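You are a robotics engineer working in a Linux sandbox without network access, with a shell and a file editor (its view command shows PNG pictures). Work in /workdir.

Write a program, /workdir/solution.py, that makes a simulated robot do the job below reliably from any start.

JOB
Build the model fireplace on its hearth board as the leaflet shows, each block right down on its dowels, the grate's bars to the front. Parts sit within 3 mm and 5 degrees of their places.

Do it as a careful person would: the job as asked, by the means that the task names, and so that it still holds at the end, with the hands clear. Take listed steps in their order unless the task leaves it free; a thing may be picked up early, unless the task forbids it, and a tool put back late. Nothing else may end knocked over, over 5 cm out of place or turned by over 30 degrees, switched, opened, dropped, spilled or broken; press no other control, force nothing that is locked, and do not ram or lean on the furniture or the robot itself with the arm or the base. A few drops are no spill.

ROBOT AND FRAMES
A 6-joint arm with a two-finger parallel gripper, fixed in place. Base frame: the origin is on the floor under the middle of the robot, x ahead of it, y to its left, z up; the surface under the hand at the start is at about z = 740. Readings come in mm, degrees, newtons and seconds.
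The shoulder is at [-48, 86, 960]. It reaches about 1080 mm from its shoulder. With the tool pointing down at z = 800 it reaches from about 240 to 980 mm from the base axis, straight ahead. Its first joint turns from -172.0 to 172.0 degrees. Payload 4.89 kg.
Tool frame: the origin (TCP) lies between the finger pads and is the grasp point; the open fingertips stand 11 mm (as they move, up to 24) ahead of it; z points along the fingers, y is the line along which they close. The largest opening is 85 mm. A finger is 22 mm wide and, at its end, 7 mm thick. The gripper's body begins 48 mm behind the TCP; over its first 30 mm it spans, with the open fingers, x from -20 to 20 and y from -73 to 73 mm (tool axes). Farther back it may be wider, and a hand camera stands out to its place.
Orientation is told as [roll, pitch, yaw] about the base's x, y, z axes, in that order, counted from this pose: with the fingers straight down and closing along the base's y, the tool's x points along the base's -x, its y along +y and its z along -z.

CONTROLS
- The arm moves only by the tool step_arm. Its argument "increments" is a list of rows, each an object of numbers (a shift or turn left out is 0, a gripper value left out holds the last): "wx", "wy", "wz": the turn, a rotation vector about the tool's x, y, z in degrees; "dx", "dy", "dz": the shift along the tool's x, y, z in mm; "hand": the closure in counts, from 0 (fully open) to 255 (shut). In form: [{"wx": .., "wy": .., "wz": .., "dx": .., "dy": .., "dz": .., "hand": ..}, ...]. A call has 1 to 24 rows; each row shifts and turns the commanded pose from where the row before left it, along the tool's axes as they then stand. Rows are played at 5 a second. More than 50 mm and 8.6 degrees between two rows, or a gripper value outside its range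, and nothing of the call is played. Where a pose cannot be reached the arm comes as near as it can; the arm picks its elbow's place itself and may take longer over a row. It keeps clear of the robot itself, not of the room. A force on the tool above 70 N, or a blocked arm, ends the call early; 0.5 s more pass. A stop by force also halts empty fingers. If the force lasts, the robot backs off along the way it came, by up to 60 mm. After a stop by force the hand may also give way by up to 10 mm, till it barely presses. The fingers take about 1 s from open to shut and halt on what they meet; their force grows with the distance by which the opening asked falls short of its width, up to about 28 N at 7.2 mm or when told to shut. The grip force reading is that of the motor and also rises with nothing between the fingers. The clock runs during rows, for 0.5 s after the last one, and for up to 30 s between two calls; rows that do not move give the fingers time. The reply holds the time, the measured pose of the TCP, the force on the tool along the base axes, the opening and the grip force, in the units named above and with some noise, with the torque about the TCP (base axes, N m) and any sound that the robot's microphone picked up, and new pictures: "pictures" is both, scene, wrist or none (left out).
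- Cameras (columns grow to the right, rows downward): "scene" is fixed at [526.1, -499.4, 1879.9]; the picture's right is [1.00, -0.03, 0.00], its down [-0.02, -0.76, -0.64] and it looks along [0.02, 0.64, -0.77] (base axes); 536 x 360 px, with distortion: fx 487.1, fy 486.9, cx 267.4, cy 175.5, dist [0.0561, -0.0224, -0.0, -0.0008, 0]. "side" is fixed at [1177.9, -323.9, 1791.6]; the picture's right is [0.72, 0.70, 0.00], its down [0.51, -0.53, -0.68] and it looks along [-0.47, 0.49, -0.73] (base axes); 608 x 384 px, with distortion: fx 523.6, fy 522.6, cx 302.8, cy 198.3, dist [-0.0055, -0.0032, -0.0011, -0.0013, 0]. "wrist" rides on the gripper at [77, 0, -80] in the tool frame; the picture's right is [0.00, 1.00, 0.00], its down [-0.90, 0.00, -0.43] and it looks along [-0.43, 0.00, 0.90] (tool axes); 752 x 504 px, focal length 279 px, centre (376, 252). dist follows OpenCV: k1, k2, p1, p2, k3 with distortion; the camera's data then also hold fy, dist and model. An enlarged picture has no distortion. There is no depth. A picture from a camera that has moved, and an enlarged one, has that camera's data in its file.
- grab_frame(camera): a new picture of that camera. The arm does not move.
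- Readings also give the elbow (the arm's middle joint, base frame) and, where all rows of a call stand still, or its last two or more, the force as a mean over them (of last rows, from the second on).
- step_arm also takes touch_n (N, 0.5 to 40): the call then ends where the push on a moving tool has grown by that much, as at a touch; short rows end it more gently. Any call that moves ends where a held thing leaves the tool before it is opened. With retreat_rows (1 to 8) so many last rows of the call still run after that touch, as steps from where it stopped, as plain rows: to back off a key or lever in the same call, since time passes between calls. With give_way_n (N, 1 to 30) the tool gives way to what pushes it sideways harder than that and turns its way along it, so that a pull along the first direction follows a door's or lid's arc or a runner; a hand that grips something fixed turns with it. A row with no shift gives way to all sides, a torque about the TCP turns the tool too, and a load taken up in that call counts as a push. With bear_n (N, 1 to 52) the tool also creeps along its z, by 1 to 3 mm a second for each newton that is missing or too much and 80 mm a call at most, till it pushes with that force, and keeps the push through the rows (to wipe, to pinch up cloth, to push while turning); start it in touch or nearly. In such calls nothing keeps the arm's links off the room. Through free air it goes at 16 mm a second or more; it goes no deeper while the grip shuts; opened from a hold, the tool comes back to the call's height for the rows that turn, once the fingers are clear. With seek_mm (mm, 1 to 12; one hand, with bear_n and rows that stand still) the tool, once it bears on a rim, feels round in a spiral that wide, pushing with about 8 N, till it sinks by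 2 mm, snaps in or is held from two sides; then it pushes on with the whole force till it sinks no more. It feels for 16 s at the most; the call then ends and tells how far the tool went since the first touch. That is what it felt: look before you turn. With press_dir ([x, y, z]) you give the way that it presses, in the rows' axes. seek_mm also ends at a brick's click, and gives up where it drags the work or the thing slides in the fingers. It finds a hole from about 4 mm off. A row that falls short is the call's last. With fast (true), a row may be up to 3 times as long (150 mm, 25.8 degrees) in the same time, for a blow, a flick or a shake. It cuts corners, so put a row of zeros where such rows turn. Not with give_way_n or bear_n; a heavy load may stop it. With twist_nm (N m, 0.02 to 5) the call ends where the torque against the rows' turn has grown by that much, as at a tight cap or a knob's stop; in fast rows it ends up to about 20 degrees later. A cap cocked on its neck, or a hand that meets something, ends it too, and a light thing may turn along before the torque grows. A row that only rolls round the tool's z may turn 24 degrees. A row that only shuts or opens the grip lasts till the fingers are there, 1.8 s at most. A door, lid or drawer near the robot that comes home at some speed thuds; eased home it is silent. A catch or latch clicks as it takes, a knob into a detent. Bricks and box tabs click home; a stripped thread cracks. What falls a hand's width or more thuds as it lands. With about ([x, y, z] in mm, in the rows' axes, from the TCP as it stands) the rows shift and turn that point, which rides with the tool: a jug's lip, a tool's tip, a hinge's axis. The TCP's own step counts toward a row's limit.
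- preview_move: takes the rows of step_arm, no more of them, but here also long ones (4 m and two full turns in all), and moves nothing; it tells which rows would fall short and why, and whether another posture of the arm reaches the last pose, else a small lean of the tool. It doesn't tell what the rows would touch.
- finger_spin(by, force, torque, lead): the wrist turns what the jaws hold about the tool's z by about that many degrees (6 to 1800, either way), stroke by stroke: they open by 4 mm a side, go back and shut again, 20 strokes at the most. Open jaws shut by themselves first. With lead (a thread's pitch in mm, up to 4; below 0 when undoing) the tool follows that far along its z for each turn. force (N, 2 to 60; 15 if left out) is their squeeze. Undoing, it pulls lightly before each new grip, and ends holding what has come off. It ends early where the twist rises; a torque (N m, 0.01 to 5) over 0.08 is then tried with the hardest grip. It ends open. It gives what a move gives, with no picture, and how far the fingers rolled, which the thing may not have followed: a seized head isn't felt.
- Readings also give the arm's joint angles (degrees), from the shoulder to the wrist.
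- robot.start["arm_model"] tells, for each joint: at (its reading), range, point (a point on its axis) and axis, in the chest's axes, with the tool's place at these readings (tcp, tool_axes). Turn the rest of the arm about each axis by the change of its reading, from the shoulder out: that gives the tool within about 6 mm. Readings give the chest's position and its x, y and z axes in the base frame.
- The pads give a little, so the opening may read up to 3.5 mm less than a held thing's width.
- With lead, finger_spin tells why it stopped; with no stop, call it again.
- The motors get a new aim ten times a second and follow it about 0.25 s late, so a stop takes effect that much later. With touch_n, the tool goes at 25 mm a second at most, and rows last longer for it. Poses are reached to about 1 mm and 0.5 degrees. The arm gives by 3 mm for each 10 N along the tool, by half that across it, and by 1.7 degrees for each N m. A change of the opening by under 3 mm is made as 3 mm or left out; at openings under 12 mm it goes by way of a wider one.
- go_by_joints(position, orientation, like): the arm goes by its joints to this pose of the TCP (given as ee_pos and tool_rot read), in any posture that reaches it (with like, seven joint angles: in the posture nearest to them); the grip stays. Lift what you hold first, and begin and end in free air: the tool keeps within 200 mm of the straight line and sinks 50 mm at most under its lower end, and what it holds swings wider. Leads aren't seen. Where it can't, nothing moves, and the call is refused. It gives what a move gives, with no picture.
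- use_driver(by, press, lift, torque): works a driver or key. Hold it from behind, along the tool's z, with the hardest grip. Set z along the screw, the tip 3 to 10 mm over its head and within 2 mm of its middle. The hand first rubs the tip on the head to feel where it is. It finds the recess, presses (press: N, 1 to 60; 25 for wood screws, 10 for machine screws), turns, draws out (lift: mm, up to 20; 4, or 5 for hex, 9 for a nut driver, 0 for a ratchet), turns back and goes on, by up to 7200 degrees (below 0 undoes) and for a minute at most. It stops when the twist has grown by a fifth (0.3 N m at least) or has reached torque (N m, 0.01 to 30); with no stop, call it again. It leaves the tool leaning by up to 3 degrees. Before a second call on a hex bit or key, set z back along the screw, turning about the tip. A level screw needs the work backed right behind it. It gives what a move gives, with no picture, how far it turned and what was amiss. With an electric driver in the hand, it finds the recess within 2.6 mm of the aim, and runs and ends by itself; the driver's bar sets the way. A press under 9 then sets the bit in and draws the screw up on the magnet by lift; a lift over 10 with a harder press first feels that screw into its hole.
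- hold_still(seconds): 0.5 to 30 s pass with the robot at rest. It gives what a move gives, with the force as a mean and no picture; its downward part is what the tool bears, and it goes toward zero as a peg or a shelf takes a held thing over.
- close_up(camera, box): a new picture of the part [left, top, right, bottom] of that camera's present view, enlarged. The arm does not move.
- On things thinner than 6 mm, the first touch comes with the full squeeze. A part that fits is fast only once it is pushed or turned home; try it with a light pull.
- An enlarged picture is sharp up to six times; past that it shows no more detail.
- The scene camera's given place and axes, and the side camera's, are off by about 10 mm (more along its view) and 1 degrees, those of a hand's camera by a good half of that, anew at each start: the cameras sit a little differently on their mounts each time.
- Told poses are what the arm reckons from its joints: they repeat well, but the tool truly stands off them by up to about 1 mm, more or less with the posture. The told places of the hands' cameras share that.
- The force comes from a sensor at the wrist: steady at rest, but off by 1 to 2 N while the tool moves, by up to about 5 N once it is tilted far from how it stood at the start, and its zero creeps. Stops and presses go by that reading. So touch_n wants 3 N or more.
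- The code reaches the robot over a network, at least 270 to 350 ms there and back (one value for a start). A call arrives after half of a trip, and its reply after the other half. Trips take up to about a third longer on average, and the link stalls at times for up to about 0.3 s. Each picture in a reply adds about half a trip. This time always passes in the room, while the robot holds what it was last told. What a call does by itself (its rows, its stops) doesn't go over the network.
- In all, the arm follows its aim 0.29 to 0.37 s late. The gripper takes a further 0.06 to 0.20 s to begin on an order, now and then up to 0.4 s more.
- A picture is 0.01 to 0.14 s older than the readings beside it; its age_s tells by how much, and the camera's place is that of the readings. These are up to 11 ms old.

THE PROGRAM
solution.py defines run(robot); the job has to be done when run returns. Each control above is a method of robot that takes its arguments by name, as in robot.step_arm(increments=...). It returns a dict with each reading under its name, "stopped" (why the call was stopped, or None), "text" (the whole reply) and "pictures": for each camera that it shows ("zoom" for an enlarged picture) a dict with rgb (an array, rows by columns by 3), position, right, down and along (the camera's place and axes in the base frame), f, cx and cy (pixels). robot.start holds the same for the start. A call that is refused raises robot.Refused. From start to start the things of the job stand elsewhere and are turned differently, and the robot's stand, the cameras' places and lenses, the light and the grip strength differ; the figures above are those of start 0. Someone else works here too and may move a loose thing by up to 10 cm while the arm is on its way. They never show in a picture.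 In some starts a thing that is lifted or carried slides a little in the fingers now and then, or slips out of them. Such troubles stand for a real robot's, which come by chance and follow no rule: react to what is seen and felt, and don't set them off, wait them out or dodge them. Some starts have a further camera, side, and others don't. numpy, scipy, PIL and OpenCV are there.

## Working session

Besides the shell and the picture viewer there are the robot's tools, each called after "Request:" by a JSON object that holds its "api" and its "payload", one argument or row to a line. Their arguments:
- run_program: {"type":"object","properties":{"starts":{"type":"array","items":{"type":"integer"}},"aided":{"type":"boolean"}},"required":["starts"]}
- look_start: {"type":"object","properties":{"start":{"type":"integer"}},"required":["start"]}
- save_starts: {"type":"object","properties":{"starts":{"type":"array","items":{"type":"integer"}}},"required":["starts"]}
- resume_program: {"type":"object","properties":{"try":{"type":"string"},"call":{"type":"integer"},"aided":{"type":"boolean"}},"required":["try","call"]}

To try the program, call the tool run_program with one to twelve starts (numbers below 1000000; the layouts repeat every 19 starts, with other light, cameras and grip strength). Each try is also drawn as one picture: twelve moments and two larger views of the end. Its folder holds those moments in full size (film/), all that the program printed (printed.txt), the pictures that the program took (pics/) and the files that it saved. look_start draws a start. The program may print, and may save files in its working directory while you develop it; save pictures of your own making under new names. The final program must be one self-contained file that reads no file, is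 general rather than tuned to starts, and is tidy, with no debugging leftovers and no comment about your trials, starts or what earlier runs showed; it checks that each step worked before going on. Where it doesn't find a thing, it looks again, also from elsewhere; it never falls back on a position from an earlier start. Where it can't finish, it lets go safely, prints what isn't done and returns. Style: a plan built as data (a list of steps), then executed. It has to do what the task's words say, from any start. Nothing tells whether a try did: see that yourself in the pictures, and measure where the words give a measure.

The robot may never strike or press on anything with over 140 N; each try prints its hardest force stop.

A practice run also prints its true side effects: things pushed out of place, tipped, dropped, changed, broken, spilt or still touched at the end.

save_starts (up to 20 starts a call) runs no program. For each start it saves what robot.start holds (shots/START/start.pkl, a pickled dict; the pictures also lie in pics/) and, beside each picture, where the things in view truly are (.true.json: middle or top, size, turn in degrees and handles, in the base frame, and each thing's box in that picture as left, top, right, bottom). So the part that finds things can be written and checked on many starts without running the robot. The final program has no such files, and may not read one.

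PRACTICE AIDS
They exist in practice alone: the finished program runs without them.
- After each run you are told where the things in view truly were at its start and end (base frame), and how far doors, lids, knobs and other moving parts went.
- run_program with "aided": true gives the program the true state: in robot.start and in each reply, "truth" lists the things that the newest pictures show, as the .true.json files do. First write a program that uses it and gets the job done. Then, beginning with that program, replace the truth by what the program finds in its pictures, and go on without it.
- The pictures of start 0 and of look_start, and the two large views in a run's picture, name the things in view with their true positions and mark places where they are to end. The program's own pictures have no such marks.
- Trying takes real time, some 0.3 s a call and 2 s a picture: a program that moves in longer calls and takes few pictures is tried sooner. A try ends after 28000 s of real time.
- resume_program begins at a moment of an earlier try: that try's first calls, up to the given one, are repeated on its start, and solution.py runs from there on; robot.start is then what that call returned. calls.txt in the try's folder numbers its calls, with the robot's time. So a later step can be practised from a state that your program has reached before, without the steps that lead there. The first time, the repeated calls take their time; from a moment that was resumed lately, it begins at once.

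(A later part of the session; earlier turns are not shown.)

```bash
cd /workdir && cat src/50_room.py
```

```text
# ---------------------------------------------------------------- ways through the room

OVER_LOOSE_PARTS = 125.0
HIGH_LIFT = 200.0
CARRY_STEP = 25.0
WAYPOINTS = [(0.1, 0), (0.35, 0), (0.35, 0.5), (0.35, 1), (0.6, 0.6), (0.6, 1), (0.8, 1)]


class Room:
    """What is known to stand where, and the ways of the hand through it."""

    def __init__(self, kinematics):
        self.kinematics = kinematics
        self.table = self.walls = self.hearth = None
        self.fixtures, self.loose, self.barred = [], [], []
        self.caution = 1.0

    def changed(self, without, added=()):
        """The room as it would be with one loose part gone and others come."""
        room = copy.copy(self)
        room.loose = [t for t in self.loose if t is not without] + list(added)
        return room

    def things(self, *without):
        known = [self.table, self.walls, self.hearth] + self.fixtures + self.loose
        return [t for t in known if t is not None and t not in without]

    def obstacles(self, *without, berth=0.0):
        return Boxes.joined([t.boxes.grown(self.caution * t.kind.margin + berth * t.kind.berth)
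                             for t in self.things(*without)])

    def on_hearth(self, part):
        """Whether a loose part lies over the slab, or over what is built on it."""
        return part.boxes.lifts(SLAB.boxes.at(self.hearth.pose).grown(5)).max() > -np.inf

    def clearance(self, path, shape, obstacles):
        """The least room round the arm and a shape in the tool's frame, over some poses."""
        return Boxes.joined([self.kinematics.links(t) for t in path] + [shape.at(path)]).gap(obstacles)

    def is_free(self, at, shape, obstacles, margin=0.0):
        return self.kinematics.reaches(at) and self.clearance([at], shape, obstacles) > margin

    def is_barred(self, at):
        """Whether the hand has met something on its way to much the same pose."""
        return any(max(apart(at, other)) < 14 for other in self.barred)

    def hover(self, at, shape):
        """How far the tool has to rise from a pose to be free to travel; None if it can't."""
        boxes = Boxes.joined([self.kinematics.links(at), shape.at(at)])
        for berth, most in [(1, HIGH_LIFT), (0.5, HIGH_LIFT), (0.5, HIGH_LIFT + 50)]:
            obstacles = self.obstacles(berth=berth)
            height = max(boxes.lifts(obstacles).max() + 2, 0) + 15 * (1 - berth)
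            if height < most and self.is_free(raised(at, height), shape, obstacles):
                return height
        return None

    def detours(self, a, b, floor):
        """Ways from a to b as lists of poses that keep over a height: low and straight ones first."""
        front = -self.table.pose[:3, 1]

        def lifted(t, height, back):
            inward = -unit(t[:3, 3] * [1, 1, 0])
            t = moved(t, front * back + [0, 0, max(height - t[2, 3], 0)])
            shifts = (moved(t, inward * pull) for pull in range(0, 200, 20))
            return next((s for s in shifts if self.kinematics.reaches(s)), t)

        def plumb(t):
            return tool_pose(t[:3, 3], tool_angles(t)[0])

        if min(a[2, 3], b[2, 3]) > floor or apart(a, b)[0] < 130:
            yield [b]
        level = max(a[2, 3], b[2, 3], floor)
        options = itertools.product((0, 30, 60, 100, 150, 210, 280), (0, 50, 110, 180))
        for up, back in sorted(options, key=lambda o: o[0] + 1.2 * o[1]):
            yield [lifted(a, level + up, 0), lifted(a, level + up, back),
                   lifted(b, level + up, back), lifted(b, level + up, 0), b]
            if back:
                yield [lifted(a, level + up, back), lifted(b, level + up, back), b]
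            if max(a[2, 2], b[2, 2]) > -0.9:
                yield [lifted(plumb(a), level + up, back), lifted(plumb(b), level + up, back), b]

    def route(self, a, b, shape):
        """A free path from a to b, high enough to pass a part that has been moved unseen; None if there is none."""
        for berth in (1, 0.5):
            obstacles = self.obstacles(berth=berth)
            least = min(0, *(self.clearance([t], shape, obstacles) for t in (a, b))) - 0.5
            for stops in self.detours(a, b, self.table.pose[2, 3] + OVER_LOOSE_PARTS):
                path = []
                for first, last in zip([a] + stops, stops):
                    leg = self.kinematics.sweep(first, last, step=35) if first is not last else []
                    if leg is None or self.clearance([first] + leg, shape, obstacles) < max(least, -15 * berth):
                        break
                    path += leg
                else:
                    return path
        return None

    @staticmethod
    def skims(ends, shape, obstacles):
        """Ways by one waypoint, each as low as the shape can pass, as rows for tool_poses."""
        share = np.linspace(0, 1, 16)[:, None]
        length = np.linalg.norm(ends[1, :2] - ends[0, :2])
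        ahead = unit(ends[1, :2] - ends[0, :2] + 1e-6)
        for (along, turned_by), aside in itertools.product(WAYPOINTS, range(-200, 201, 40)):
            via = np.r_[ends[0, :2] + along * length * ahead + aside * ahead[::-1] * [-1, 1],
                        (ends[0] + turned_by * (ends[1] - ends[0]))[2:]]
            stops = np.vstack([ends[0] + share * (via - ends[0]), via + share[1:] * (ends[1] - via)])
            lifts = shape.at(tool_poses(stops)).lifts(obstacles).reshape(len(stops), -1).max(1)
            needed = np.pad(stops[:, 2] + lifts + 2, 1, mode="edge")
            needed = np.max([needed[:-2], needed[1:-1], needed[2:]], axis=0)
            stops[:, 2] = np.maximum(needed, ends[:, 2].min() - 40)
            if stops[:, 2].max() < ends[:, 2].max() + 200:
                yield np.vstack([ends[0], stops, ends[1]])
                stops[len(share):, 2] = np.maximum(stops[len(share):, 2], ends[1, 2])
                yield np.vstack([ends[0], stops, ends[1]])

    def risk(self, stops, load):
        """What harm a part would do by falling, summed along a way."""
        middles = (stops[1:] + stops[:-1]) / 2
        boxes = load.at(tool_poses(middles))
        centres = boxes.poses[:, :3, 3].reshape(len(middles), -1, 3).mean(1)
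        harm = 1 + (centres[:, 2] - self.table.pose[2, 3]) / 40 + np.clip(70 - inside(self.table, centres), 0, 70) / 3
        others, hearth = self.loose + self.fixtures, [self.hearth]
        for things, within, weight in [(others, 12, 5), (others, 45, 1.5), (hearth, 12, 3), (hearth, 35, 1.5)]:
            if things:
                below = boxes.grown(within).lifts(Boxes.joined([t.boxes for t in things])) > -np.inf
                harm += weight * below.reshape(len(middles), -1).any(1)
        return harm @ self.kinematics.rows(stops, CARRY_STEP)

    def carry(self, a, b, hand, load):
        """A path for a held part that keeps low, and over the bare table where it can."""
        shape, ends = Boxes.joined([hand, load, CAMERA_HOUSING]), self.kinematics.span(a, b)
        ways = [(self.risk(stops, load) / berth ** 0.5, stops, berth) for berth in (1, 0.5)
                for stops in self.skims(ends, shape, self.obstacles(berth=berth))]
        for _, stops, berth in sorted(ways, key=lambda way: way[0]):
            path = self.kinematics.through(stops, CARRY_STEP)
            if path and self.clearance(path[1:], shape, self.obstacles(berth=0.4 * berth)) > 0:
                return path
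        return self.route(a, b, shape)


# ---------------------------------------------------------------- grasps

GRIP_PLAY, RELEASE_PLAY = 10, 7
WIDEST = 78.0
PAD = np.array([(x, 0, -z) for x in np.linspace(-10, 10, 9) for z in np.linspace(1, 25, 11)])
TILTS = [0] + [sign * tilt for tilt in (10, 20, 29, 37, 45, 53, 61) for sign in (1, -1)]
LEANS = [0] + [sign * lean for lean in (6, 11, 16, 21) for sign in (1, -1)]
MAKESHIFT = 12.0
DRAG = 8


@dataclass
class Grasp:
    """The tool's pose in a part's frame. If the hand leans as it grips, the part tips into line with it."""

    tool: np.ndarray
    width: float
    cost: float
    lean: float = 0.0

    @property
    def play(self):
        """How much wider than the part the fingers open to take it."""
        return GRIP_PLAY + round(abs(self.lean) / 3) if self.width else 0

    def hand(self, play=0):
        return hand_shape(round(self.width), min(round(self.width) + play, round(OPEN))).boxes

    def taking(self, part):
        return part.pose @ self.tool @ pose(z=11) @ pose(rx=self.lean) @ pose(z=-11)

    def stroke(self, part, target):
        """The shift of the fingertips that takes a part to a pose."""
        tip = apply(self.tool, [0, 0, tip_length(self.width)])
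        return apply(target, tip) - apply(part.pose, tip)


@dataclass
class Move:
    """How a part is taken, where it goes, how high the hand hovers at each end, and how hard it bears on it."""

    part: Thing
    grasp: Grasp
    target: np.ndarray
    lift: float
    drop: float
    cost: float
    press: float = 0.0


def pinches(part, axis, turn):
    """The ways to take a part across one of its axes; best with much pad on it and its end face in sight."""
    kind, at = part.kind, part.pose @ pose(rz=turn)
    width, across = kind.size[axis], at[:3, axis]
    if width > WIDEST or abs(across[2]) > 0.6:
        return
    frame = pose(*part.middle, rz=heading(across) - 90) @ pose(rx=np.degrees(np.arcsin(across[2])))
    half = apply(inverse(frame) @ at, corners(kind.body)).max(0)
    pitch, edge = (8, 9) if part.upright else (np.clip(half[0] / 4, 3, 8), -2)
    reach = max(int((half[0] - edge) // pitch), 0)
    lows = {max(2.2, 2 * half[2] - bite) - half[2] for bite in (26, 18, 12, 8)}
    leans = LEANS if half[2] > 3 * half[1] else [0]
    to_part, to_body = inverse(part.pose) @ frame, inverse(at) @ frame
    for side, tilt in itertools.product((0, 180), TILTS):
        slant = tool_pose((0, 0, 11 * abs(np.sin(np.radians(tilt)))), side, tilt)
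        for along, low in itertools.product(pitch * np.arange(-reach, reach + 1), lows):
            tip = moved(slant, [along, 0, low])
            pad = apply(to_body @ tip, PAD)
            touching = ((pad > kind.body[0]) & (pad < kind.body[1])).all(1)
            if touching.mean() > (0.18 if part.upright else 0.12):
                lever = abs(apply(tip, PAD[touching])[:, 0].mean())
                ahead = along * (-1 if side else 1)
                unseen = 0 if half[0] + ahead < 50 else 1 if half[0] - ahead < 95 else 1.5
                cost = touching.mean() ** -0.5 + lever / 25 + abs(tilt) / 20 + (tilt / 40) ** 2 + unseen
                for lean in leans:
                    yield Grasp(to_part @ tip @ pose(z=-tip_length(width)), width, cost + abs(lean) / 5, lean)


def by_dowels(part):
    """The ways to take the lintel by its two dowels, where the hand can't get across it."""
    for side, tilt in itertools.product((90, -90), TILTS):
        height = part.kind.size[2] + 0.4 + 11 * abs(np.sin(np.radians(tilt)))
        corner = 11 * np.sign(tilt) * np.cos(np.radians(tilt))
        tip = pose(rz=side) @ tool_pose((corner, 0, height), 0, tilt)
        yield Grasp(tip @ pose(z=-tip_length(33)), 33, MAKESHIFT + abs(tilt) / 20)


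def grasps(part):
    """The ways to take a part as it stands, the firmest first."""
    turns = (0, 30, 60) if part.kind.round and part.upright else (0,)
    found = [g for turn in turns for axis in range(3) for g in pinches(part, axis, turn)]
    if part.kind is LINTEL and part.upright:
        found += by_dowels(part)
    return sorted(found, key=lambda g: g.cost)


def hanging(kind, held):
    """Boxes round a part in the fingers, with room for it to slide down in them."""
    return kind.boxes.at([held, pose(z=min(kind.size[2] / 4, 12)) @ held])


def over_table(room, poses, hand):
    """Which of the tool's poses point down enough, and keep the hand off the table."""
    boxes = Boxes.joined([hand, CAMERA_HOUSING]).at(poses)
    lowest = boxes.poses[:, 2, 3] - (np.abs(boxes.poses[:, 2, :3]) * boxes.halves).sum(1)
    return (poses[:, 2, 2] < -0.45) & (lowest.reshape(len(poses), -1).min(1) > room.table.pose[2, 3] + 2)


def approach(room, part, at, grasp, play):
    """The cost and the height of a straight way down to a part; None if there is none."""
    hand = grasp.hand(play)
    if not over_table(room, at[None], hand)[0] or not room.kinematics.reaches(at) or room.is_barred(at):
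        return None
    obstacles = room.obstacles(room.table)
    if room.kinematics.links(at).gap(room.table.boxes) < 2 or room.clearance([at], hand, obstacles) < 1.2:
        return None
    laden = Boxes.joined([hand, hanging(part.kind, inverse(grasp.tool))])
    heights = [room.hover(at, laden), room.changed(None, [part]).hover(at, hand)]
    if None in heights:
        return None
    gap = room.clearance([raised(at, h) for h in np.arange(9, max(heights), 15)], hand, obstacles)
    return (5 / min(gap, 14) + MAKESHIFT * (max(heights) > HIGH_LIFT), max(heights)) if gap >= 1.2 else None


def plan_move(room, part, targets, limit=np.inf):
    """The best way to take a part and put it at one of the targets, given with their costs."""
    best, rest = None, room.changed(part)
    ends = np.reshape([t for _, t in targets], (-1, 4, 4))
    for grasp in grasps(part) if targets else []:
        if grasp.cost + 0.7 >= (best.cost if best else limit):
            break
        at = grasp.taking(part)
        fingers = hand_shape(round(grasp.width) + 2, round(grasp.width) + GRIP_PLAY).boxes
        usable = list(itertools.compress(targets, over_table(room, ends @ grasp.tool, grasp.hand(RELEASE_PLAY))))
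        way = [raised(part.pose @ grasp.tool, height) for height in (0, 10, 20, 30)]
        if not usable or not room.kinematics.reaches(at) or fingers.at(way).gap(part.boxes) <= 0:
            continue
        pick = approach(rest, part, at, grasp, grasp.play)
        for extra, target in usable if pick else []:
            twist = np.ptp(room.kinematics.span(at, target @ grasp.tool)[:, 3]) / 400
            cost, least = grasp.cost + pick[0] + extra + twist, best.cost if best else limit
            put = cost + 0.35 < least and approach(rest, Thing(part.kind, target), target @ grasp.tool,
                                                   grasp, RELEASE_PLAY)
            if put and cost + put[0] < least:
                best = Move(part, grasp, target, pick[1], put[1], cost + put[0])
    return best


def turns_to_go(kind, at):
    """How many quarter turns in the fingers it takes to stand a part up."""
    if abs(at[2, 2]) > 0.7:
        return 0 if at[2, 2] > 0 else 2
    return 1 if kind.size[int(abs(at[2, 0]) > 0.7)] <= WIDEST else 2


def spots(room, part, rests, count=6):
    """Roomy places all over the table for a part to lie in given ways, with their costs; near ones first."""
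    grid = apply(room.table.pose, [(x, y, 0) for x in range(-560, 561, 30) for y in range(-180, 181, 30)])
    reach = np.linalg.norm(grid - room.kinematics.origin, axis=1)
    grid = grid[(reach > 430) & (reach < 850) & (inside(room.table, grid) > 70)]
    obstacles, found = room.obstacles(part, room.table), []
    brink = np.maximum(30 + 1.5 * max(part.kind.size) - inside(room.table, grid), 0)
    remote = np.linalg.norm(grid - part.middle, axis=1) / 250 + brink / 100
    for rest, turn in itertools.product(rests, range(-135, 181, 45)):
        targets = [moved(pose(rz=turn) @ rest, point) for point in grid]
        gaps = np.array([part.kind.boxes.at(t).gap(obstacles, 90) for t in targets])
        costs = remote + 30 / np.maximum(gaps, 1) + abs(turn) / 250
        costs[gaps < 20] = np.inf
        for _ in range(count):
            best = costs.argmin()
            if np.isfinite(costs[best]):
                found.append((costs[best], targets[best]))
            costs[np.linalg.norm(grid - grid[best], axis=1) < 100] = np.inf
    return sorted(found, key=lambda f: f[0])


def plan_next(room, part, places):
    """The move that brings a part to one of its places or, as it lies, a quarter turn nearer upright."""
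    if part.upright:
        return plan_move(room, part, places, MAKESHIFT)
    better = [rest for rest in part.kind.all_rests if np.abs(rest[2, :3]).max() > 0.999
              and turns_to_go(part.kind, rest) < max(turns_to_go(part.kind, part.pose), 1)]
    return plan_move(room, part, spots(room, part, better))


def plan_aside(room, part, places):
    """The move that takes a part out of the way, onto the table."""
    targets = [spot for spot in spots(room, part, lying(part.kind, part.pose)[:1])
               if apart(spot[1], part.pose)[0] > 90]
    return plan_next(room, part, []) or plan_move(room, part, targets)


def plan_shift(room, part, places):
    """The move that lays a part somewhere else, as it is, so that its next move can be made."""
    targets = spots(room, part, lying(part.kind, part.pose)[:1], 5)
    while move := plan_move(room, part, targets):
        there = Thing(part.kind, move.target)
        if plan_next(room.changed(part, [there]), there, places):
            return move
        targets = [(cost, target) for cost, target in targets if target is not move.target]
    return None


def slides(room, part, start, turns):
    """Where a part could slide to from a pose, at some angles to its length, and be easier to take; the best first."""
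    body, obstacles = Boxes.of(part.kind.body).grown(-2).at(start), room.obstacles(part, room.table)
    ring = np.array([apply(pose(rz=turn), [radius, 0, 0]) for radius in (12, 24, 36) for turn in range(0, 360, 30)])
    things = [thing.boxes for thing in room.things(part, room.table)]
    gaps = [min(body.gap(boxes), 0) for boxes in things]

    def is_free(shift):
        return all(body.at(pose(*shift)).gap(boxes) > gap - 1.5 for boxes, gap in zip(things, gaps))

    def cost(shift):
        middle = part.middle + shift
        blocked = body.at([pose(*point) for point in shift + ring]).lifts(obstacles) > 0
        remote = max(np.linalg.norm(middle - room.kinematics.origin) - 850, 70 - inside(room.table, middle), 0)
        fall = np.ptp(ground([room.table, room.hearth], [part.middle, middle + 6 * unit(shift)]))
        return blocked.mean() + (remote + fall) / 100 + np.linalg.norm(shift) / 20 / max(40, *part.kind.size)

    found = [np.zeros(3)] if apart(start, part.pose)[1] > 8 and not any(gaps) else []
    ways = [pose(rz=heading(start[:, 0]) + turn)[:3, 0] for turn in turns]
    ends = [min([np.zeros(3), *itertools.takewhile(is_free, np.outer(np.arange(10, 320, 10), way))], key=cost)
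            for way in ways]
    found += [shift for shift in sorted(ends, key=cost)[:6] if cost(shift) < cost(np.zeros(3)) - 0.03]
    tries = sum(np.linalg.norm(at[:3, 3] - part.middle) < max(part.kind.size) / 2 + 40 for at in room.barred)
    return [moved(start, shift) for shift in np.roll(found, -tries, axis=0)]


def touches(part, points):
    """The ways to set the shut fingertips at one of some points."""
    for tilt, point, back, yaw in itertools.product(TILTS[:9], points, (0, 6, 11), range(0, 360, 30)):
        tip = tool_pose(point, heading(part.pose[:, 0]) + yaw, tilt)
        at = raised(tip, 11 * abs(np.sin(np.radians(tilt)))) @ pose(x=back, z=-tip_length(0))
        yield Grasp(inverse(part.pose) @ at, 0, 0.0)


def plan_stroke(room, part, ways, targets, press):
    """The first of some ways to touch a part from which the hand is free to take it to one of the targets."""
    rest = room.changed(part)
    rest.caution = 0.0
    for grasp in ways if targets else []:
        at = grasp.taking(part)
        start = approach(rest, part, at, grasp, 0)
        for target in targets if start else []:
            stroke = grasp.stroke(part, target)
            paths = [room.kinematics.sweep(moved(at, stroke * [0, 0, sunk]), moved(at, stroke * [1, 1, sunk]), 10)
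                     for sunk in (0, 1)]
            if all(path and rest.clearance(path, grasp.hand(), rest.obstacles()) > 1.2 for path in paths):
                drop = rest.hover(paths[1][-1], grasp.hand())
                if drop is not None:
                    return Move(part, grasp, target, start[1], max(drop, 30), 0.0, press)
    return None


def plan_push(room, part, places):
    """The move that pushes a long part by its end, as it lies or leans, out from between other things."""
    length, *section = part.kind.size
    if length < WIDEST or abs(part.pose[2, 0]) > 0.3:
        return None
    across = part.pose[:3, 1 + np.argmax(section)] * max(section)
    for target in slides(room, part, part.pose, [end + aside for end in (0, 180) for aside in (0, 3, -3, 7, -7)]):
        ahead = unit((target - part.pose)[:3, 3])
        points = [part.middle - ahead * (length / 2 + 20) + share * across - [0, 0, 3]
                  for share in (0, 0.2, -0.2, 0.4, -0.4)]
        ways = (way for way in touches(part, points) if way.hand().at(way.taking(part)).gap(part.boxes) > 2
                and way.hand().at(moved(way.taking(part), 20 * ahead)).gap(part.boxes) < -4)
        if apart(target, part.pose)[0] > 40 and (move := plan_stroke(room, part, ways, [target], 0)):
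            return move
    return None


def plan_drag(room, part, places):
    """The move that draws a part, under the fingertips, away from what it lies or leans against."""
    kind, middle = part.kind, part.kind.body.mean(0)
    upward = max(np.vstack([np.diag(kind.size), -np.diag(kind.size)]) / 2,
                 key=lambda half: part.pose[2, :3] @ half / np.linalg.norm(half) ** 1.4)
    level = next((way for way in lying(kind, part.pose) if way[2, :3] @ unit(upward) > 0.9), None)
    if level is None:
        return None
    level = moved(level, [*apply(part.pose, middle - upward)[:2], part.points[:, 2].min()])
    face = [(0, size / 2 - 12, 12 - size / 2) if size > 60 and not up else (up,) for size, up in zip(kind.size, upward)]
    points = apply(part.pose, middle + list(itertools.product(*face)))
    ways = touches(part, points[np.abs(points[:, 2] - points[0, 2]) < 30])
    return plan_stroke(room, part, ways, slides(room, part, level, range(0, 360, 10)), DRAG)
```

```bash
cd /workdir && cat src/20_parts.py; cat tmp/hooks.py tmp/h_drop2.py tmp/ed.py
```

```text
# ---------------------------------------------------------------- the kit

DOWEL = 7.0
SLAB_TOP = 37.0

# Each finish as yellowness, redness and brightness, counted from the table's wood.
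FINISH = {
    "wood": (0.0, 0.0, 0.0), "board": (0.15, 0.13, -0.15),
    "stone": (-0.32, 0.0, -0.15), "slate": (-0.37, 0.0, -0.65), "soot": (-0.32, 0.0, -0.95),
    "iron": (-0.28, 0.0, -1.5), "clay": (0.1, 0.42, -0.7), "bark": (-0.12, 0.12, -1.0),
    "log": (0.02, 0.06, -0.2), "paper": (-0.29, 0.0, 0.15), "tape": (-0.2, -0.03, 0.2),
    "hole": (-0.25, 0.1, -1.3), "hand": (-0.28, 0.0, -1.5),
}


class Solid:
    """A convex piece of one finish."""

    def __init__(self, finish, points, frame=np.eye(4)):
        self.finish, self.own, self.frame = finish, points, frame
        self.points = apply(frame, points)
        self.planes = np.unique(ConvexHull(self.points).equations.round(5), axis=0)
        self.boxes = Boxes.of(np.array([np.min(points, 0), np.max(points, 0)]), frame)

    def hit(self, origin, rays):
        """How far along each ray the piece is met; inf for a miss."""
        gap = -(self.planes[:, :3] @ origin + self.planes[:, 3])
        slope = rays @ self.planes[:, :3].T
        with np.errstate(divide="ignore", invalid="ignore"):
            along = gap / slope
        enter = np.where(slope < 0, along, 0).max(1)
        leave = np.where(slope >= 0, along, np.inf).min(1)
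        return np.where(enter < leave, enter, np.inf)


def cuboid(finish, *limits):
    return Solid(finish, corners(box(*limits)))


def prism(finish, profile, half_width):
    return Solid(finish, [(x, y, z) for x, z in profile for y in (-half_width, half_width)])


def turned(finish, profile, x=0.0, y=0.0, z=0.0, sides=12):
    angles = (np.arange(sides) + 0.5) * 2 * np.pi / sides
    return Solid(finish, [(x + r * np.cos(a), y + r * np.sin(a), z + h)
                          for r, h in profile for a in angles])


def dowels(places, z):
    return [turned("wood", [(2.55, 0), (2.55, 4.8), (1.4, DOWEL)], x, y, z) for x, y in places]


def holes(places, z=0.0, radius=2.9):
    return [turned("hole", [(radius, -0.02), (radius, 0.02)], x, y, z) for x, y in places]


@dataclass(eq=False)
class Kind:
    """A part, in its own frame: the origin is under its middle, and its front faces -y.

    turns leave it alike, margin is the doubt about its shape, and berth the room left in passing it.
    """

    name: str
    size: tuple
    solids: list
    turns: tuple = (0, 180)
    margin: float = 0.0
    berth: float = 15.0

    def __post_init__(self):
        self.body, self.round = block(*self.size), len(self.turns) > 2
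        self.points = np.vstack([s.points for s in self.solids])
        self.boxes = Boxes.joined([s.boxes for s in self.solids if s.boxes.halves.min() > 0.1])

    def rests(self):
        """The poses in which the part can lie on a table, with its middle over the origin; upright first."""
        bulk = np.vstack([s.points for s in self.solids if s.finish != "hole"])
        block_itself = np.vstack([s.points for s in self.solids if s.finish not in ("hole", "wood")])
        planes, middle = ConvexHull(bulk).equations, self.body.mean(0)
        found = []
        for plane in sorted(planes, key=lambda p: (round(p[2], 2), -np.abs(p[:2]).max())):
            height = -plane[:3] @ middle - plane[3]
            steady = (planes[:, :3] @ (middle + height * plane[:3]) + planes[:, 3]).max() < 0.05
            on_dowels = (block_itself @ plane[:3] + plane[3]).max() < -1
            alike = [-rest[2, :3] @ apply(pose(rz=turn), plane[:3]) for rest in found for turn in self.turns]
            if steady and not on_dowels and max(alike, default=0) < 0.95:
                found.append(pose(z=height) @ facing_down(plane[:3]) @ pose(*-middle))
        return found

    def flips(self):
        """The turns about its middle after which the part fills much the same space."""
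        middle = pose(*self.body.mean(0))
        return [middle @ pose(0, 0, 0, *turn.as_rotvec(degrees=True)) @ inverse(middle)
                for turn in Rotation.create_group("O")
                if np.abs(np.abs(turn.apply(self.size)) - self.size).max() < 10]

    def all_rests(self):
        """Its rests, with those that only look the same."""
        return self.rests[:1] + [rest @ pose(rz=turn) for rest in self.rests[1:] for turn in self.turns]


def lying(kind, at):
    """The ways to lie on the table, turned like a pose and the nearest to it first, the middle over the origin."""
    rests = sorted(kind.all_rests, key=lambda rest: -rest[2, :3] @ at[2, :3])
    turns = [at[:3, :3] @ rest[:3, :3].T for rest in rests]
    return [pose(rz=heading([t[0, 0] + t[1, 1], t[1, 0] - t[0, 1]])) @ rest for t, rest in zip(turns, rests)]


def masonry(name, length, width, height, sockets, pegs):
    """A brick block; its facing stands a little proud of its body."""
    x, y = length / 2 + 0.3, width / 2 + 0.2
    return Kind(name, (length, width, height),
                [cuboid("stone", -x, x, -y, y, 0, height)] + holes(sockets) + dowels(pegs, height))


def pair(x=0.0, y=0.0):
    return [(-x, -y), (x, y)]


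SLAB = cuboid("stone", -104.7, 104.7, -28.0, 49.5, 20, SLAB_TOP)
HEARTH = Kind("hearth board", (270, 135, 20), [
    cuboid("board", -135, 135, -67.5, 67.5, 0, 20), SLAB,
    cuboid("soot", -16, 16, 5.7, 33.7, SLAB_TOP - 0.1, SLAB_TOP + 0.05),
] + dowels([(s * x, y) for s in (-1, 1) for x, y in
            [(76.2, 6.7), (76.2, 38.7), (40.0, 42.2), (22.5, 15.7)]], SLAB_TOP), turns=(0,))
GRATE = Kind("fire grate", (26, 20, 13), [
    cuboid("iron", -12.7, 12.7, -10, 8, 0, 12.6), cuboid("iron", -13, 13, 7.8, 10, 0, 20.7),
], turns=(0,))
RACK = Kind("log rack", (30, 24, 21), [
    cuboid("iron", -15, -13.9, -12, 12, 0, 22.3), cuboid("iron", 13.9, 15, -12, 12, 0, 22.3),
    cuboid("iron", -13.9, 13.9, -12, 12, 0, 1.2), cuboid("bark", -13.9, 13.9, -11.8, 11.8, 1.2, 17.5),
    prism("bark", [(2.3, 21.1), (4.7, 17.5), (2.3, 17.5)], 12.1),
    prism("bark", [(8.6, 21.4), (13.5, 19.7), (13.5, 17.5), (8.6, 17.5)], 12.1),
    prism("log", [(-13.2, 2), (-4.6, 2), (-4.6, 17.5), (-7, 20.7), (-12.8, 19.6)], 12.3),
    prism("log", [(-3.8, 2), (4.2, 2), (4.2, 17.5), (2.2, 21), (-2.5, 20.4), (-3.8, 17)], 12.3),
    prism("log", [(5.4, 2), (13.2, 2), (13.2, 19.4), (8.5, 21.3), (5.2, 18.5)], 12.3),
], turns=(0,))
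BREAST = Kind("chimney breast", (56, 39, 77.5), [
    cuboid("stone", -28.3, 28.3, -19.6, 19.6, 26.5, 77.5),
    cuboid("stone", -28.3, -16.7, -19.6, 19.6, 0, 26.5), cuboid("stone", 16.7, 28.3, -19.6, 19.6, 0, 26.5),
    cuboid("stone", -26.3, -16.7, -30, -19.6, 0, 36.5), cuboid("stone", 16.7, 26.3, -30, -19.6, 0, 36.5),
    cuboid("stone", -16.7, 16.7, -30, -19.6, 25, 36.5), cuboid("clay", -28, 28, -32.8, -19.6, 36.5, 41),
    cuboid("iron", -16.7, -16.6, -29.6, 19.4, 0.1, 26.5), cuboid("iron", 16.6, 16.7, -29.6, 19.4, 0.1, 26.5),
    cuboid("iron", -16.6, 16.6, -19.6, 19.4, 26.4, 26.5), cuboid("iron", -16.6, 16.6, -29.6, -19.5, 24.9, 25),
] + holes(pair(22.5)), turns=(0,))
PIER = masonry("brick pier", 20, 53, 77.5, pair(y=16), [(0, 0)])
PANEL = masonry("wall panel", 131, 14, 77.5, pair(40), [])
LINTEL = masonry("lintel", 172.3, 53.3, 15.1, pair(76.2), pair(14))
WIDE = masonry("wide chimney block", 56, 48, 55.7, pair(14), pair(14))
SLIM = masonry("slim chimney block", 46, 32, 56.3, pair(14), pair(14))
COPING = Kind("chimney coping", (56, 42, 12),
              [cuboid("slate", -28, 28, -21, 21, 0, 12)] + holes(pair(14)) + dowels([(0, 0)], 12))
POT = Kind("chimney pot", (17, 17, 23), [
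    turned("clay", [(8.5, 0), (8.5, 3), (7.4, 8), (7.0, 20)], sides=24),
    turned("clay", [(8.45, 20), (8.45, 23)], sides=24),
] + holes([(0, 0)]) + holes([(0, 0)], 23, 5.0), turns=tuple(range(0, 360, 30)))
LEAFLET = Kind("leaflet", (420, 136, 290), [
    Solid("paper", corners(box(-210, 210, 0, 3, 0, 303)), pose(y=-68, rx=-18)),
    Solid("paper", corners(box(-210, 210, -3, 0, 0, 291)), pose(y=68, rx=8)),
    cuboid("paper", -210, 210, -67, 67, 0, 2),
], turns=(0,), margin=6.0)
TAPE = Kind("tape roll", (112, 112, 25), [
    Solid(finish, [apply(pose(rz=a), [r, 0, z]) for r in radii for a in (-23, -8, 8, 23) for z in heights],
          pose(rz=turn))
    for finish, radii, heights in [("wood", (40, 56), (0, 24.8)), ("tape", (42, 56), (24.9, 25))]
    for turn in range(0, 360, 45)
], turns=tuple(range(0, 360, 45)), margin=2.0)


def furniture(length, depth):
    """The table, with the walls behind it and beyond its ends; the origin is on its top."""
    x, y = length / 2, depth / 2
    return (Kind("table", (length, depth, 0), [cuboid("wood", -x, x, -y, y, -25, 0)]),
            Kind("walls", (0, 0, 0), [
                cuboid("stone", -x - 100, x + 100, y + 19, y + 100, 0, 900),
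                cuboid("stone", -x - 100, -x - 12, -y - 400, y + 100, 0, 900),
                cuboid("stone", x + 60, x + 100, -y, y + 100, 0, 900),
            ], margin=2.0, berth=1.0))


@dataclass(eq=False)
class Thing:
    """A part where it stands; lead tells how much better it has been seen to fit so than turned round."""

    kind: Kind
    pose: np.ndarray
    lead: float = 0.0

    @property
    def middle(self):
        return apply(self.pose, self.kind.body.mean(0))

    @property
    def points(self):
        return apply(self.pose, self.kind.points)

    @property
    def boxes(self):
        return self.kind.boxes.at(self.pose)

    @property
    def upright(self):
        return self.pose[2, 2] > 0.99


@dataclass
class Gate:
    """An edge that a part has to pass: its height over the part's place, the offsets to try, the pushes.

    The part is past it at a depth under it, and may have turned in the fingers by skew at the most.
    What already stands may hide the part there.
    """

    level: float
    offsets: list
    forces: tuple
    depth: float = 2.5
    skew: float = 5.0
    hidden: bool = False


ON_DOWELS = Gate(DOWEL, [(0, 0)] + [apply(pose(rz=turn + 30 * ring), [0, radius, 0])[:2]
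                                    for ring, radius in enumerate((1.3, 2.25, 2.6))
                                    for turn in (0, 180, 60, 240, 120, 300)], (12, 25), depth=1.2)
BETWEEN_PIERS = Gate(77.5, [(k / 4, 1.6) for k in sorted(range(-8, 9), key=lambda k: abs(k) + 4 * (k % 2))],
                     (), depth=4.5, skew=1.0)
AGAINST_BREAST = Gate(DOWEL, [(0, 0.2), (0, 1.2), (0, -0.8), (0, 2.2)], (12, 20), skew=1.0, hidden=True)


@dataclass(eq=False)
class Step:
    """One part of the leaflet: its place on the hearth, the way down, and where it is pressed home."""

    name: str
    kind: Kind
    place: tuple
    gates: tuple = ()
    press: tuple = ()


PLAN = [
    Step("grate", GRATE, (0, 19.7, SLAB_TOP)),
    Step("left log rack", RACK, (-47.2, 15.7, SLAB_TOP)),
    Step("right log rack", RACK, (47.2, 15.7, SLAB_TOP)),
    Step("chimney breast", BREAST, (0, 15.7, SLAB_TOP), (ON_DOWELS,), ((-16, 0), (16, 0))),
    Step("left pier", PIER, (-76.2, 22.7, SLAB_TOP), (ON_DOWELS,), ((0, -16), (0, 16))),
    Step("right pier", PIER, (76.2, 22.7, SLAB_TOP), (ON_DOWELS,), ((0, -16), (0, 16))),
    Step("wall panel", PANEL, (0, 42.2, SLAB_TOP), (BETWEEN_PIERS, AGAINST_BREAST), ((-44, 0), (44, 0))),
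    Step("lintel", LINTEL, (0, 22.7, SLAB_TOP + 77.5), (ON_DOWELS,), ((-72, 0), (72, 0))),
    Step("wide chimney block", WIDE, (0, 22.7, SLAB_TOP + 92.6), (ON_DOWELS,), ((0, 0),)),
    Step("slim chimney block", SLIM, (0, 22.7, SLAB_TOP + 148.3), (ON_DOWELS,), ((0, 0),)),
    Step("coping", COPING, (0, 22.7, SLAB_TOP + 204.6), (ON_DOWELS,), ((-14, 0), (14, 0))),
    Step("chimney pot", POT, (0, 22.7, SLAB_TOP + 216.6), (ON_DOWELS,), ((0, 0),)),
]


def hearth_with(steps):
    """The hearth board with the parts of some steps on it."""
    solids = [Solid(s.finish, s.own, pose(*step.place) @ s.frame) for step in steps for s in step.kind.solids]
    return Kind(HEARTH.name, HEARTH.size, HEARTH.solids + solids)



import pickle, time, traceback, io, sys
_said=["fall","something has been moved"]; import warnings; warnings.simplefilter("ignore")
_log=open('log.txt','w'); _n=[0]
_View_init=View.__init__
def _vi(self,camera,picture,hand=None):
    _View_init(self,camera,picture,hand); self.picture=picture; self.w=round(_B.arm.width)
View.__init__=_vi
def note_sure(t,s): t.sure=s
def _pack(v):
    p={k:v.picture[k] for k in('position','right','down','along','f','cx','cy')}
    p['jpg']=cv2.imencode('.png',v.picture['rgb'])[1]
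    return p,(v.w,v.hand.pose)
def note(tag,view=None,thing=None,value=0,vec=()):
    _n[0]+=1
    tr=''
    if thing is not None and _B.truth and tag!='lookout':
        pts=thing.kind.points if thing.kind.name!='hearth board' else HEARTH.points
        mid=apply(thing.pose,(pts.min(0)+pts.max(0))/2)
        c=[t for t in _B.truth if t['name'].endswith(thing.kind.name)]
        if c:
            t=min(c,key=lambda t:np.linalg.norm(t['centre']-mid))
            tr='true-est(tool) %s yaw %.0f tilt %s'%(np.round((t['centre']-mid)@_B.arm.at[:3,:3],1).tolist(),(t['yaw']-heading(thing.pose[:,0])+90)%180-90,t['tilt'])
    print(f'{_n[0]:3d} c{_B.calls if _B else 0} {tag:10s} {float(value):.2f}',np.round(np.array(vec,float),1).tolist(),tr,file=_log,flush=True)
    if tag.startswith("TROUBLE") and tag[8:] not in _said: _said.append(tag[8:]); print('c%d'%_B.calls,tag[8:70])
    if view is not None and len(view if isinstance(view,list) else [0]):
        vs=view if isinstance(view,list) else [view]; cam=vs[0].camera
        pickle.dump(dict(views=[_pack(v) for v in vs],kind=thing and thing.kind.name,pose=thing and thing.pose,mount=cam.mount,zoom=cam.zoom,wood=cam.wood,hearth=_B.room.hearth.pose,done=[s.name for s in _B.done],truth=_B.truth,
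            clutter=[(s.own,s.frame) for t in _B.room.fixtures if t.kind.name=='clutter' for s in t.kind.solids],
            things=[(t.kind.name,t.pose,t.kind.size) for t in _B.room.things()]),open(f'n{_n[0]:03d}_{tag}.pkl','wb'))
_B=None; _CAP=[1000,3300]; _T0=time.time()
class _Capped(BaseException): pass
_bi=Builder.__init__
def _merge(new):
    T=_B.truth=list(_B.truth or []); fresh=[]
    for t in new:
        same=[x for x in T if x['name']==t['name'] and not any(x is f for f in fresh)]
        full=len([x for x in T if x['name']==t['name']])>=(2 if t['name'] in('log rack','brick pier') else 1)
        if same:
            x=min(same,key=lambda x:np.linalg.norm(np.subtract(x['centre'],t['centre'])))
            if full or np.linalg.norm(np.subtract(x['centre'],t['centre']))<12: T[:]=[y for y in T if y is not x]
        T.append(t); fresh.append(t)
class _Count:
    def __init__(s,r): s.r=r
    def __getattr__(s,k):
        v=getattr(s.r,k)
        if k in('step_arm','close_up','grab_frame','hold_still'):
            def f(**kw):
                _B.calls+=1
                if _B.calls>_CAP[0] or time.time()-_T0>_CAP[1]: raise _Capped
                out=v(**kw)
                if out.get('truth'): _merge(out['truth'])
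                if out.get('stopped') and 'as much as was asked' not in out['stopped']: print('    stop c%d:'%_B.calls,out['stopped'][:110],np.round(numbers(inverse(_B.room.hearth.pose)@_B.in_hand().pose)[:3]) if _B.load else '',file=_log,flush=True)
                return out
            return f
        return v
def _binit(self,robot,plan):
    global _B; _B=self; self.calls=0; self.truth=None; _bi(self,_Count(robot),plan)
Builder.__init__=_binit
_run=run
def run(robot):
    t0=time.time()
    if 'arm_model' in robot.start: pickle.dump({k:robot.start[k] for k in('arm_model','chest position','ee_pos')},open('start.pkl','wb'))
    try: _run(robot)
    except _Capped: print('CAPPED, done',len(_B.done))
    except Exception: traceback.print_exc(file=_log); _log.flush(); print('EXC',sys.exc_info()[1])
    print('calls',_B.calls,'t',_B.arm.reading['time_s'],'real',round(time.time()-t0))
class _Stop(BaseException): pass
_rng=None; _dropped=set(); _last=[None]
_carry=Builder.carry
def _carry2(self,target,height):
    global _rng
    if _rng is None: _rng=np.random.default_rng(int(abs(self.robot.start['ee_pos'][0]*1000+self.robot.start['ee_pos'][1]*10))+SEED)
    n=len(self.done); load=self.load
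    if _rng.random()>CHANCE[n]: return _carry(self,target,height)
    _dropped.add(n)
    path=self.room.carry(self.arm.aim,raised(load.tool(target),height),load.grasp.hand(),hanging(load.kind,load.held))
    k=int(_rng.integers(0,len(path))); first=max(0,k-16); self.arm.follow(path[:first]); chunk=path[first:k+3]
    rows=[dict(zip(("dx","dy","dz","wx","wy","wz"),map(float,numbers(inverse(a)@b)))) for a,b in zip([self.arm.aim]+chunk,chunk)]
    rows[k-first]['hand']=int(max(0,(OPEN-load.grasp.width-14)*3))
    self.arm._call(rows); self.arm.aim=self.arm.at; self.arm.set_width(0)
    note('DROPPED %s row %d/%d'%(load.kind.name,k,len(path)),None,None,0,numbers(inverse(self.room.hearth.pose)@path[k]@load.held)[:3]); _last[0]=load.kind
    raise Trouble('fall')
Builder.carry=_carry2
_stock=Builder.take_stock; _lost=[0]
def _stock2(self,kinds):
    _stock(self,kinds)
    lost=Counter(kinds)-Counter(t.kind for t in self.room.loose)
    known=self.room.loose+[Thing(s.kind,self.places(s)[0]) for s in self.done]
    for k in set(lost)|({_last[0]} if _last[0] else set()):
        for t in _B.truth:
            if t['name'].endswith(k.name):
                near=min([np.linalg.norm(p.middle-t['centre']) for p in known if p.kind is k],default=999)
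                note('LANDED '+k.name,None,None,near,[*apply(inverse(self.room.hearth.pose),t['centre']),t['tilt']])
                if k in lost and near>15:
                    _lost[0]+=1
                    if _lost[0]==3: note('lost',self.inspect(np.array(t['centre']))+self.scan(),Thing(k,pose(*t['centre']))); print('LOST',k.name); raise _Stop
    if not lost: _lost[0]=0
    _last[0]=None
Builder.take_stock=_stock2
_run0=_run
def _run(robot):
    try: _run0(robot)
    except _Stop: pass
SEED=3; CHANCE=[.15]*12
def sub(p,*pairs):
    p='/workdir/src/'+p+'.py'; s=open(p).read()
    for a,b in pairs:
        assert s.count(a)==1,(p,s.count(a),a); s=s.replace(a,b)
    open(p,'w').write(s)
def between(p,a,b,new):
    p='/workdir/src/'+p+'.py'; s=open(p).read(); i=s.index(a); j=s.index(b,i) if b else len(s)
    open(p,'w').write(s[:i]+new+s[j:])
```

```bash
cd /workdir && grep -n "class Imprint" -A62 src/*.py | cut -d- -f3- | cut -c1-130 | head -80; cat runs/045_start1024/printed.txt; sed -n 1,6p runs/045_start1024/calls.txt | cut -c1-400; cat tmp/sum.py
```

```text
src/40_vision.py:323:class Imprint:
    """The edges that a part shows as it is gripped; by them it is followed in the fingers."""

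    def __init__(self, view, part):
        edges = view.edges(1.5)
        strength = np.linalg.norm(edges, axis=2)
        fingers = Thing(Kind("fingers", (0, 0, 0), view.hand.kind.solids[:6]), view.hand.pose)
        inside = cv2.dilate(view.silhouette([part]), disc(9)) > cv2.dilate(view.silhouette([fingers]), disc(5))
        peaks = inside & (strength >= cv2.dilate(strength, disc(5))) & (strength > 0.25)
        pixels = np.argwhere(peaks)[np.argsort(-strength[peaks])[:600], ::-1].astype(float)
        pixels = pixels[view.rays(pixels) @ view.hand.pose[:3, 2] > PALM]
        if len(pixels) < 30:
            raise Trouble(f"the {part.kind.name} can't be seen in the fingers")
        inward = unit(view.pixels(part.middle) - pixels)
        depth = np.full(len(pixels), np.inf)
        for step in range(0, 12, 2):
            depth = np.where(np.isinf(depth), view.cast(pixels + step * inward, [part])[1], depth)
        pixels, depth = pixels[np.isfinite(depth)], depth[np.isfinite(depth)]
        self.points = apply(inverse(view.hand.pose), view.pose[:3, 3] + view.rays(pixels) * depth[:, None])
        self.edges = View.sample(edges, pixels)
        self.rig = inverse(view.pose) @ view.hand.pose
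        middle = self.points.mean(0)
        sight = middle - inverse(self.rig)[:3, 3]
        self.frame = pose(*middle, ry=np.degrees(np.arctan2(sight[0], sight[2])))
        self.last = np.zeros(3)

    def slides(self, values):
        """Shifts across and along the line of sight and turns between the pads, as poses of the tool."""
        turns = {angle: pose(ry=angle) for angle in np.unique(values[:, 2])}
        poses = np.array([turns[angle] for angle in values[:, 2]])
        poses[:, [0, 2], 3] = values[:, :2]
        return self.frame @ poses @ inverse(self.frame)

    def likeness(self, view, edges, values, stride=1):
        """How well a view shows the imprint after each slide; the grip's own picture would give 1."""
        poses = view.pose @ self.rig @ self.slides(values)
        points = self.points[::stride] @ poses[:, :3, :3].transpose(0, 2, 1) + poses[:, None, :3, 3]
        found = View.sample(edges, view.pixels(points))
        return (found * self.edges[::stride]).sum((1, 2)) / np.square(self.edges[::stride]).sum()

    def slide(self, view):
        """How the part has moved along the pads, in the tool's frame, and how sure that is."""
        sharp = view.edges(1.5)
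        grid = np.array(list(itertools.product(np.arange(-8, 12, 0.5), np.arange(-9, 16, 1.5), range(-14, 15))))
        grid += 0.6 * self.last
        rough = self.likeness(view, cv2.GaussianBlur(sharp, (0, 0), 2.5), grid, 1 + len(self.points) // 200)
        best = np.vstack([np.zeros(3), grid[np.argsort(-rough)[:12]]])
        around = np.array(list(itertools.product((0, -1, 1), (0, -3, 3), (0, -2, 2))))
        for step in (0.2, 0.2, 0.2, 0.1, 0.1, 0.1, 0.05, 0.05, 0.025, 0.025):
            tried = best[:, None] + step * around
            scores = self.likeness(view, sharp, tried.reshape(-1, 3)).reshape(len(best), -1)
            best = tried[np.arange(len(best)), scores.argmax(1)]
        still = self.likeness(view, sharp, np.zeros((1, 3)))[0]
        self.last = best[scores.max(1).argmax()] * (scores.max() > 1.08 * still)
        return self.slides(self.last[None])[0], scores.max()
Not done: slim chimney block, coping, chimney pot. Last setback: there is nothing under the slim chimney block.
1 1.2 s step_arm
2 3.8 s step_arm
3 4.2 s close_up
4 7.1 s step_arm
5 7.4 s close_up
6 10.2 s step_arm
import sys,re
for d in sys.argv[1:]:
    print('==',d); line=''
    for l in open(d+'/log.txt'):
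        m=re.match(r'\s*(\d+) c(\d+) (.*?) +(-?[\d.]+) (\[.*?\])(.*)',l)
        if not m:
            if 'stop' in l or 'Error' in l: line+=' !'+l.strip()[:110].replace('the held thing left the tool','LEFT')
            continue
        n,c,tag,val,vec,tr=m.groups(); vec=eval(vec); val=float(val); tr=tr.replace('true-est(tool)','').replace('yaw','y').replace('tilt','t').replace(', ',' ')
        e=[float(x) for x in re.findall(r'-?[\d.]+',tr)]
        if tag=='held':
            if any(vec) or val<.4 or (e and max(map(abs,e[:3]))>1.5): line+=f' held#{n} {val} ({vec[0]} {vec[2]} {vec[4]}){tr}'
        elif tag=='push': line+=f' p{val:.0f}:{vec[0]}'+(f'^{vec[3]}' if len(vec)>3 and vec[3]-vec[0]>0.65 else '')+(f'@{vec[1]},{vec[2]}' if any(vec[1:3]) else '')
        elif tag=='settle': line+='.' if val>=0.4 else ':'
        elif tag=='stand': line+=f' stand {vec[0]}'
        elif tag=='press': line+=f' PRESS{val:.0f} {vec}'
        elif tag=='hearth':
            if max(map(abs,vec))>1 or val<0.45: line+=f' HEARTH#{n} {val} {vec[:2]}'
        elif tag=='pre':
            if val<0.7: line+=f' PRE#{n} {val}'
        elif tag=='placed':
            if val<0.6 or max(map(abs,vec[:6]))>1.5: line+=f' PLACED#{n} {val} {vec[:2]+vec[5:]}'
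        elif tag=='lookout':
            if val>0: line+=f' LOOK#{n} {vec}'
        elif tag=='survey':
            line+=f' S#{n}:{val:.0f}/{min(vec+[10])}'
        elif tag=='calibrated': line+=f' cal {val} {min(vec[-6:])}'
        elif tag.startswith('TROUBLE'): line+=' '+tag[:50]
        elif tag.startswith('=='): print(line); line=f'c{c} {tag[3:15]}'+('' if val else ' (shift)')
        elif tag not in('grip','gripped'): line+=f' {tag}#{n} {val} {vec}'
    print(line)
```

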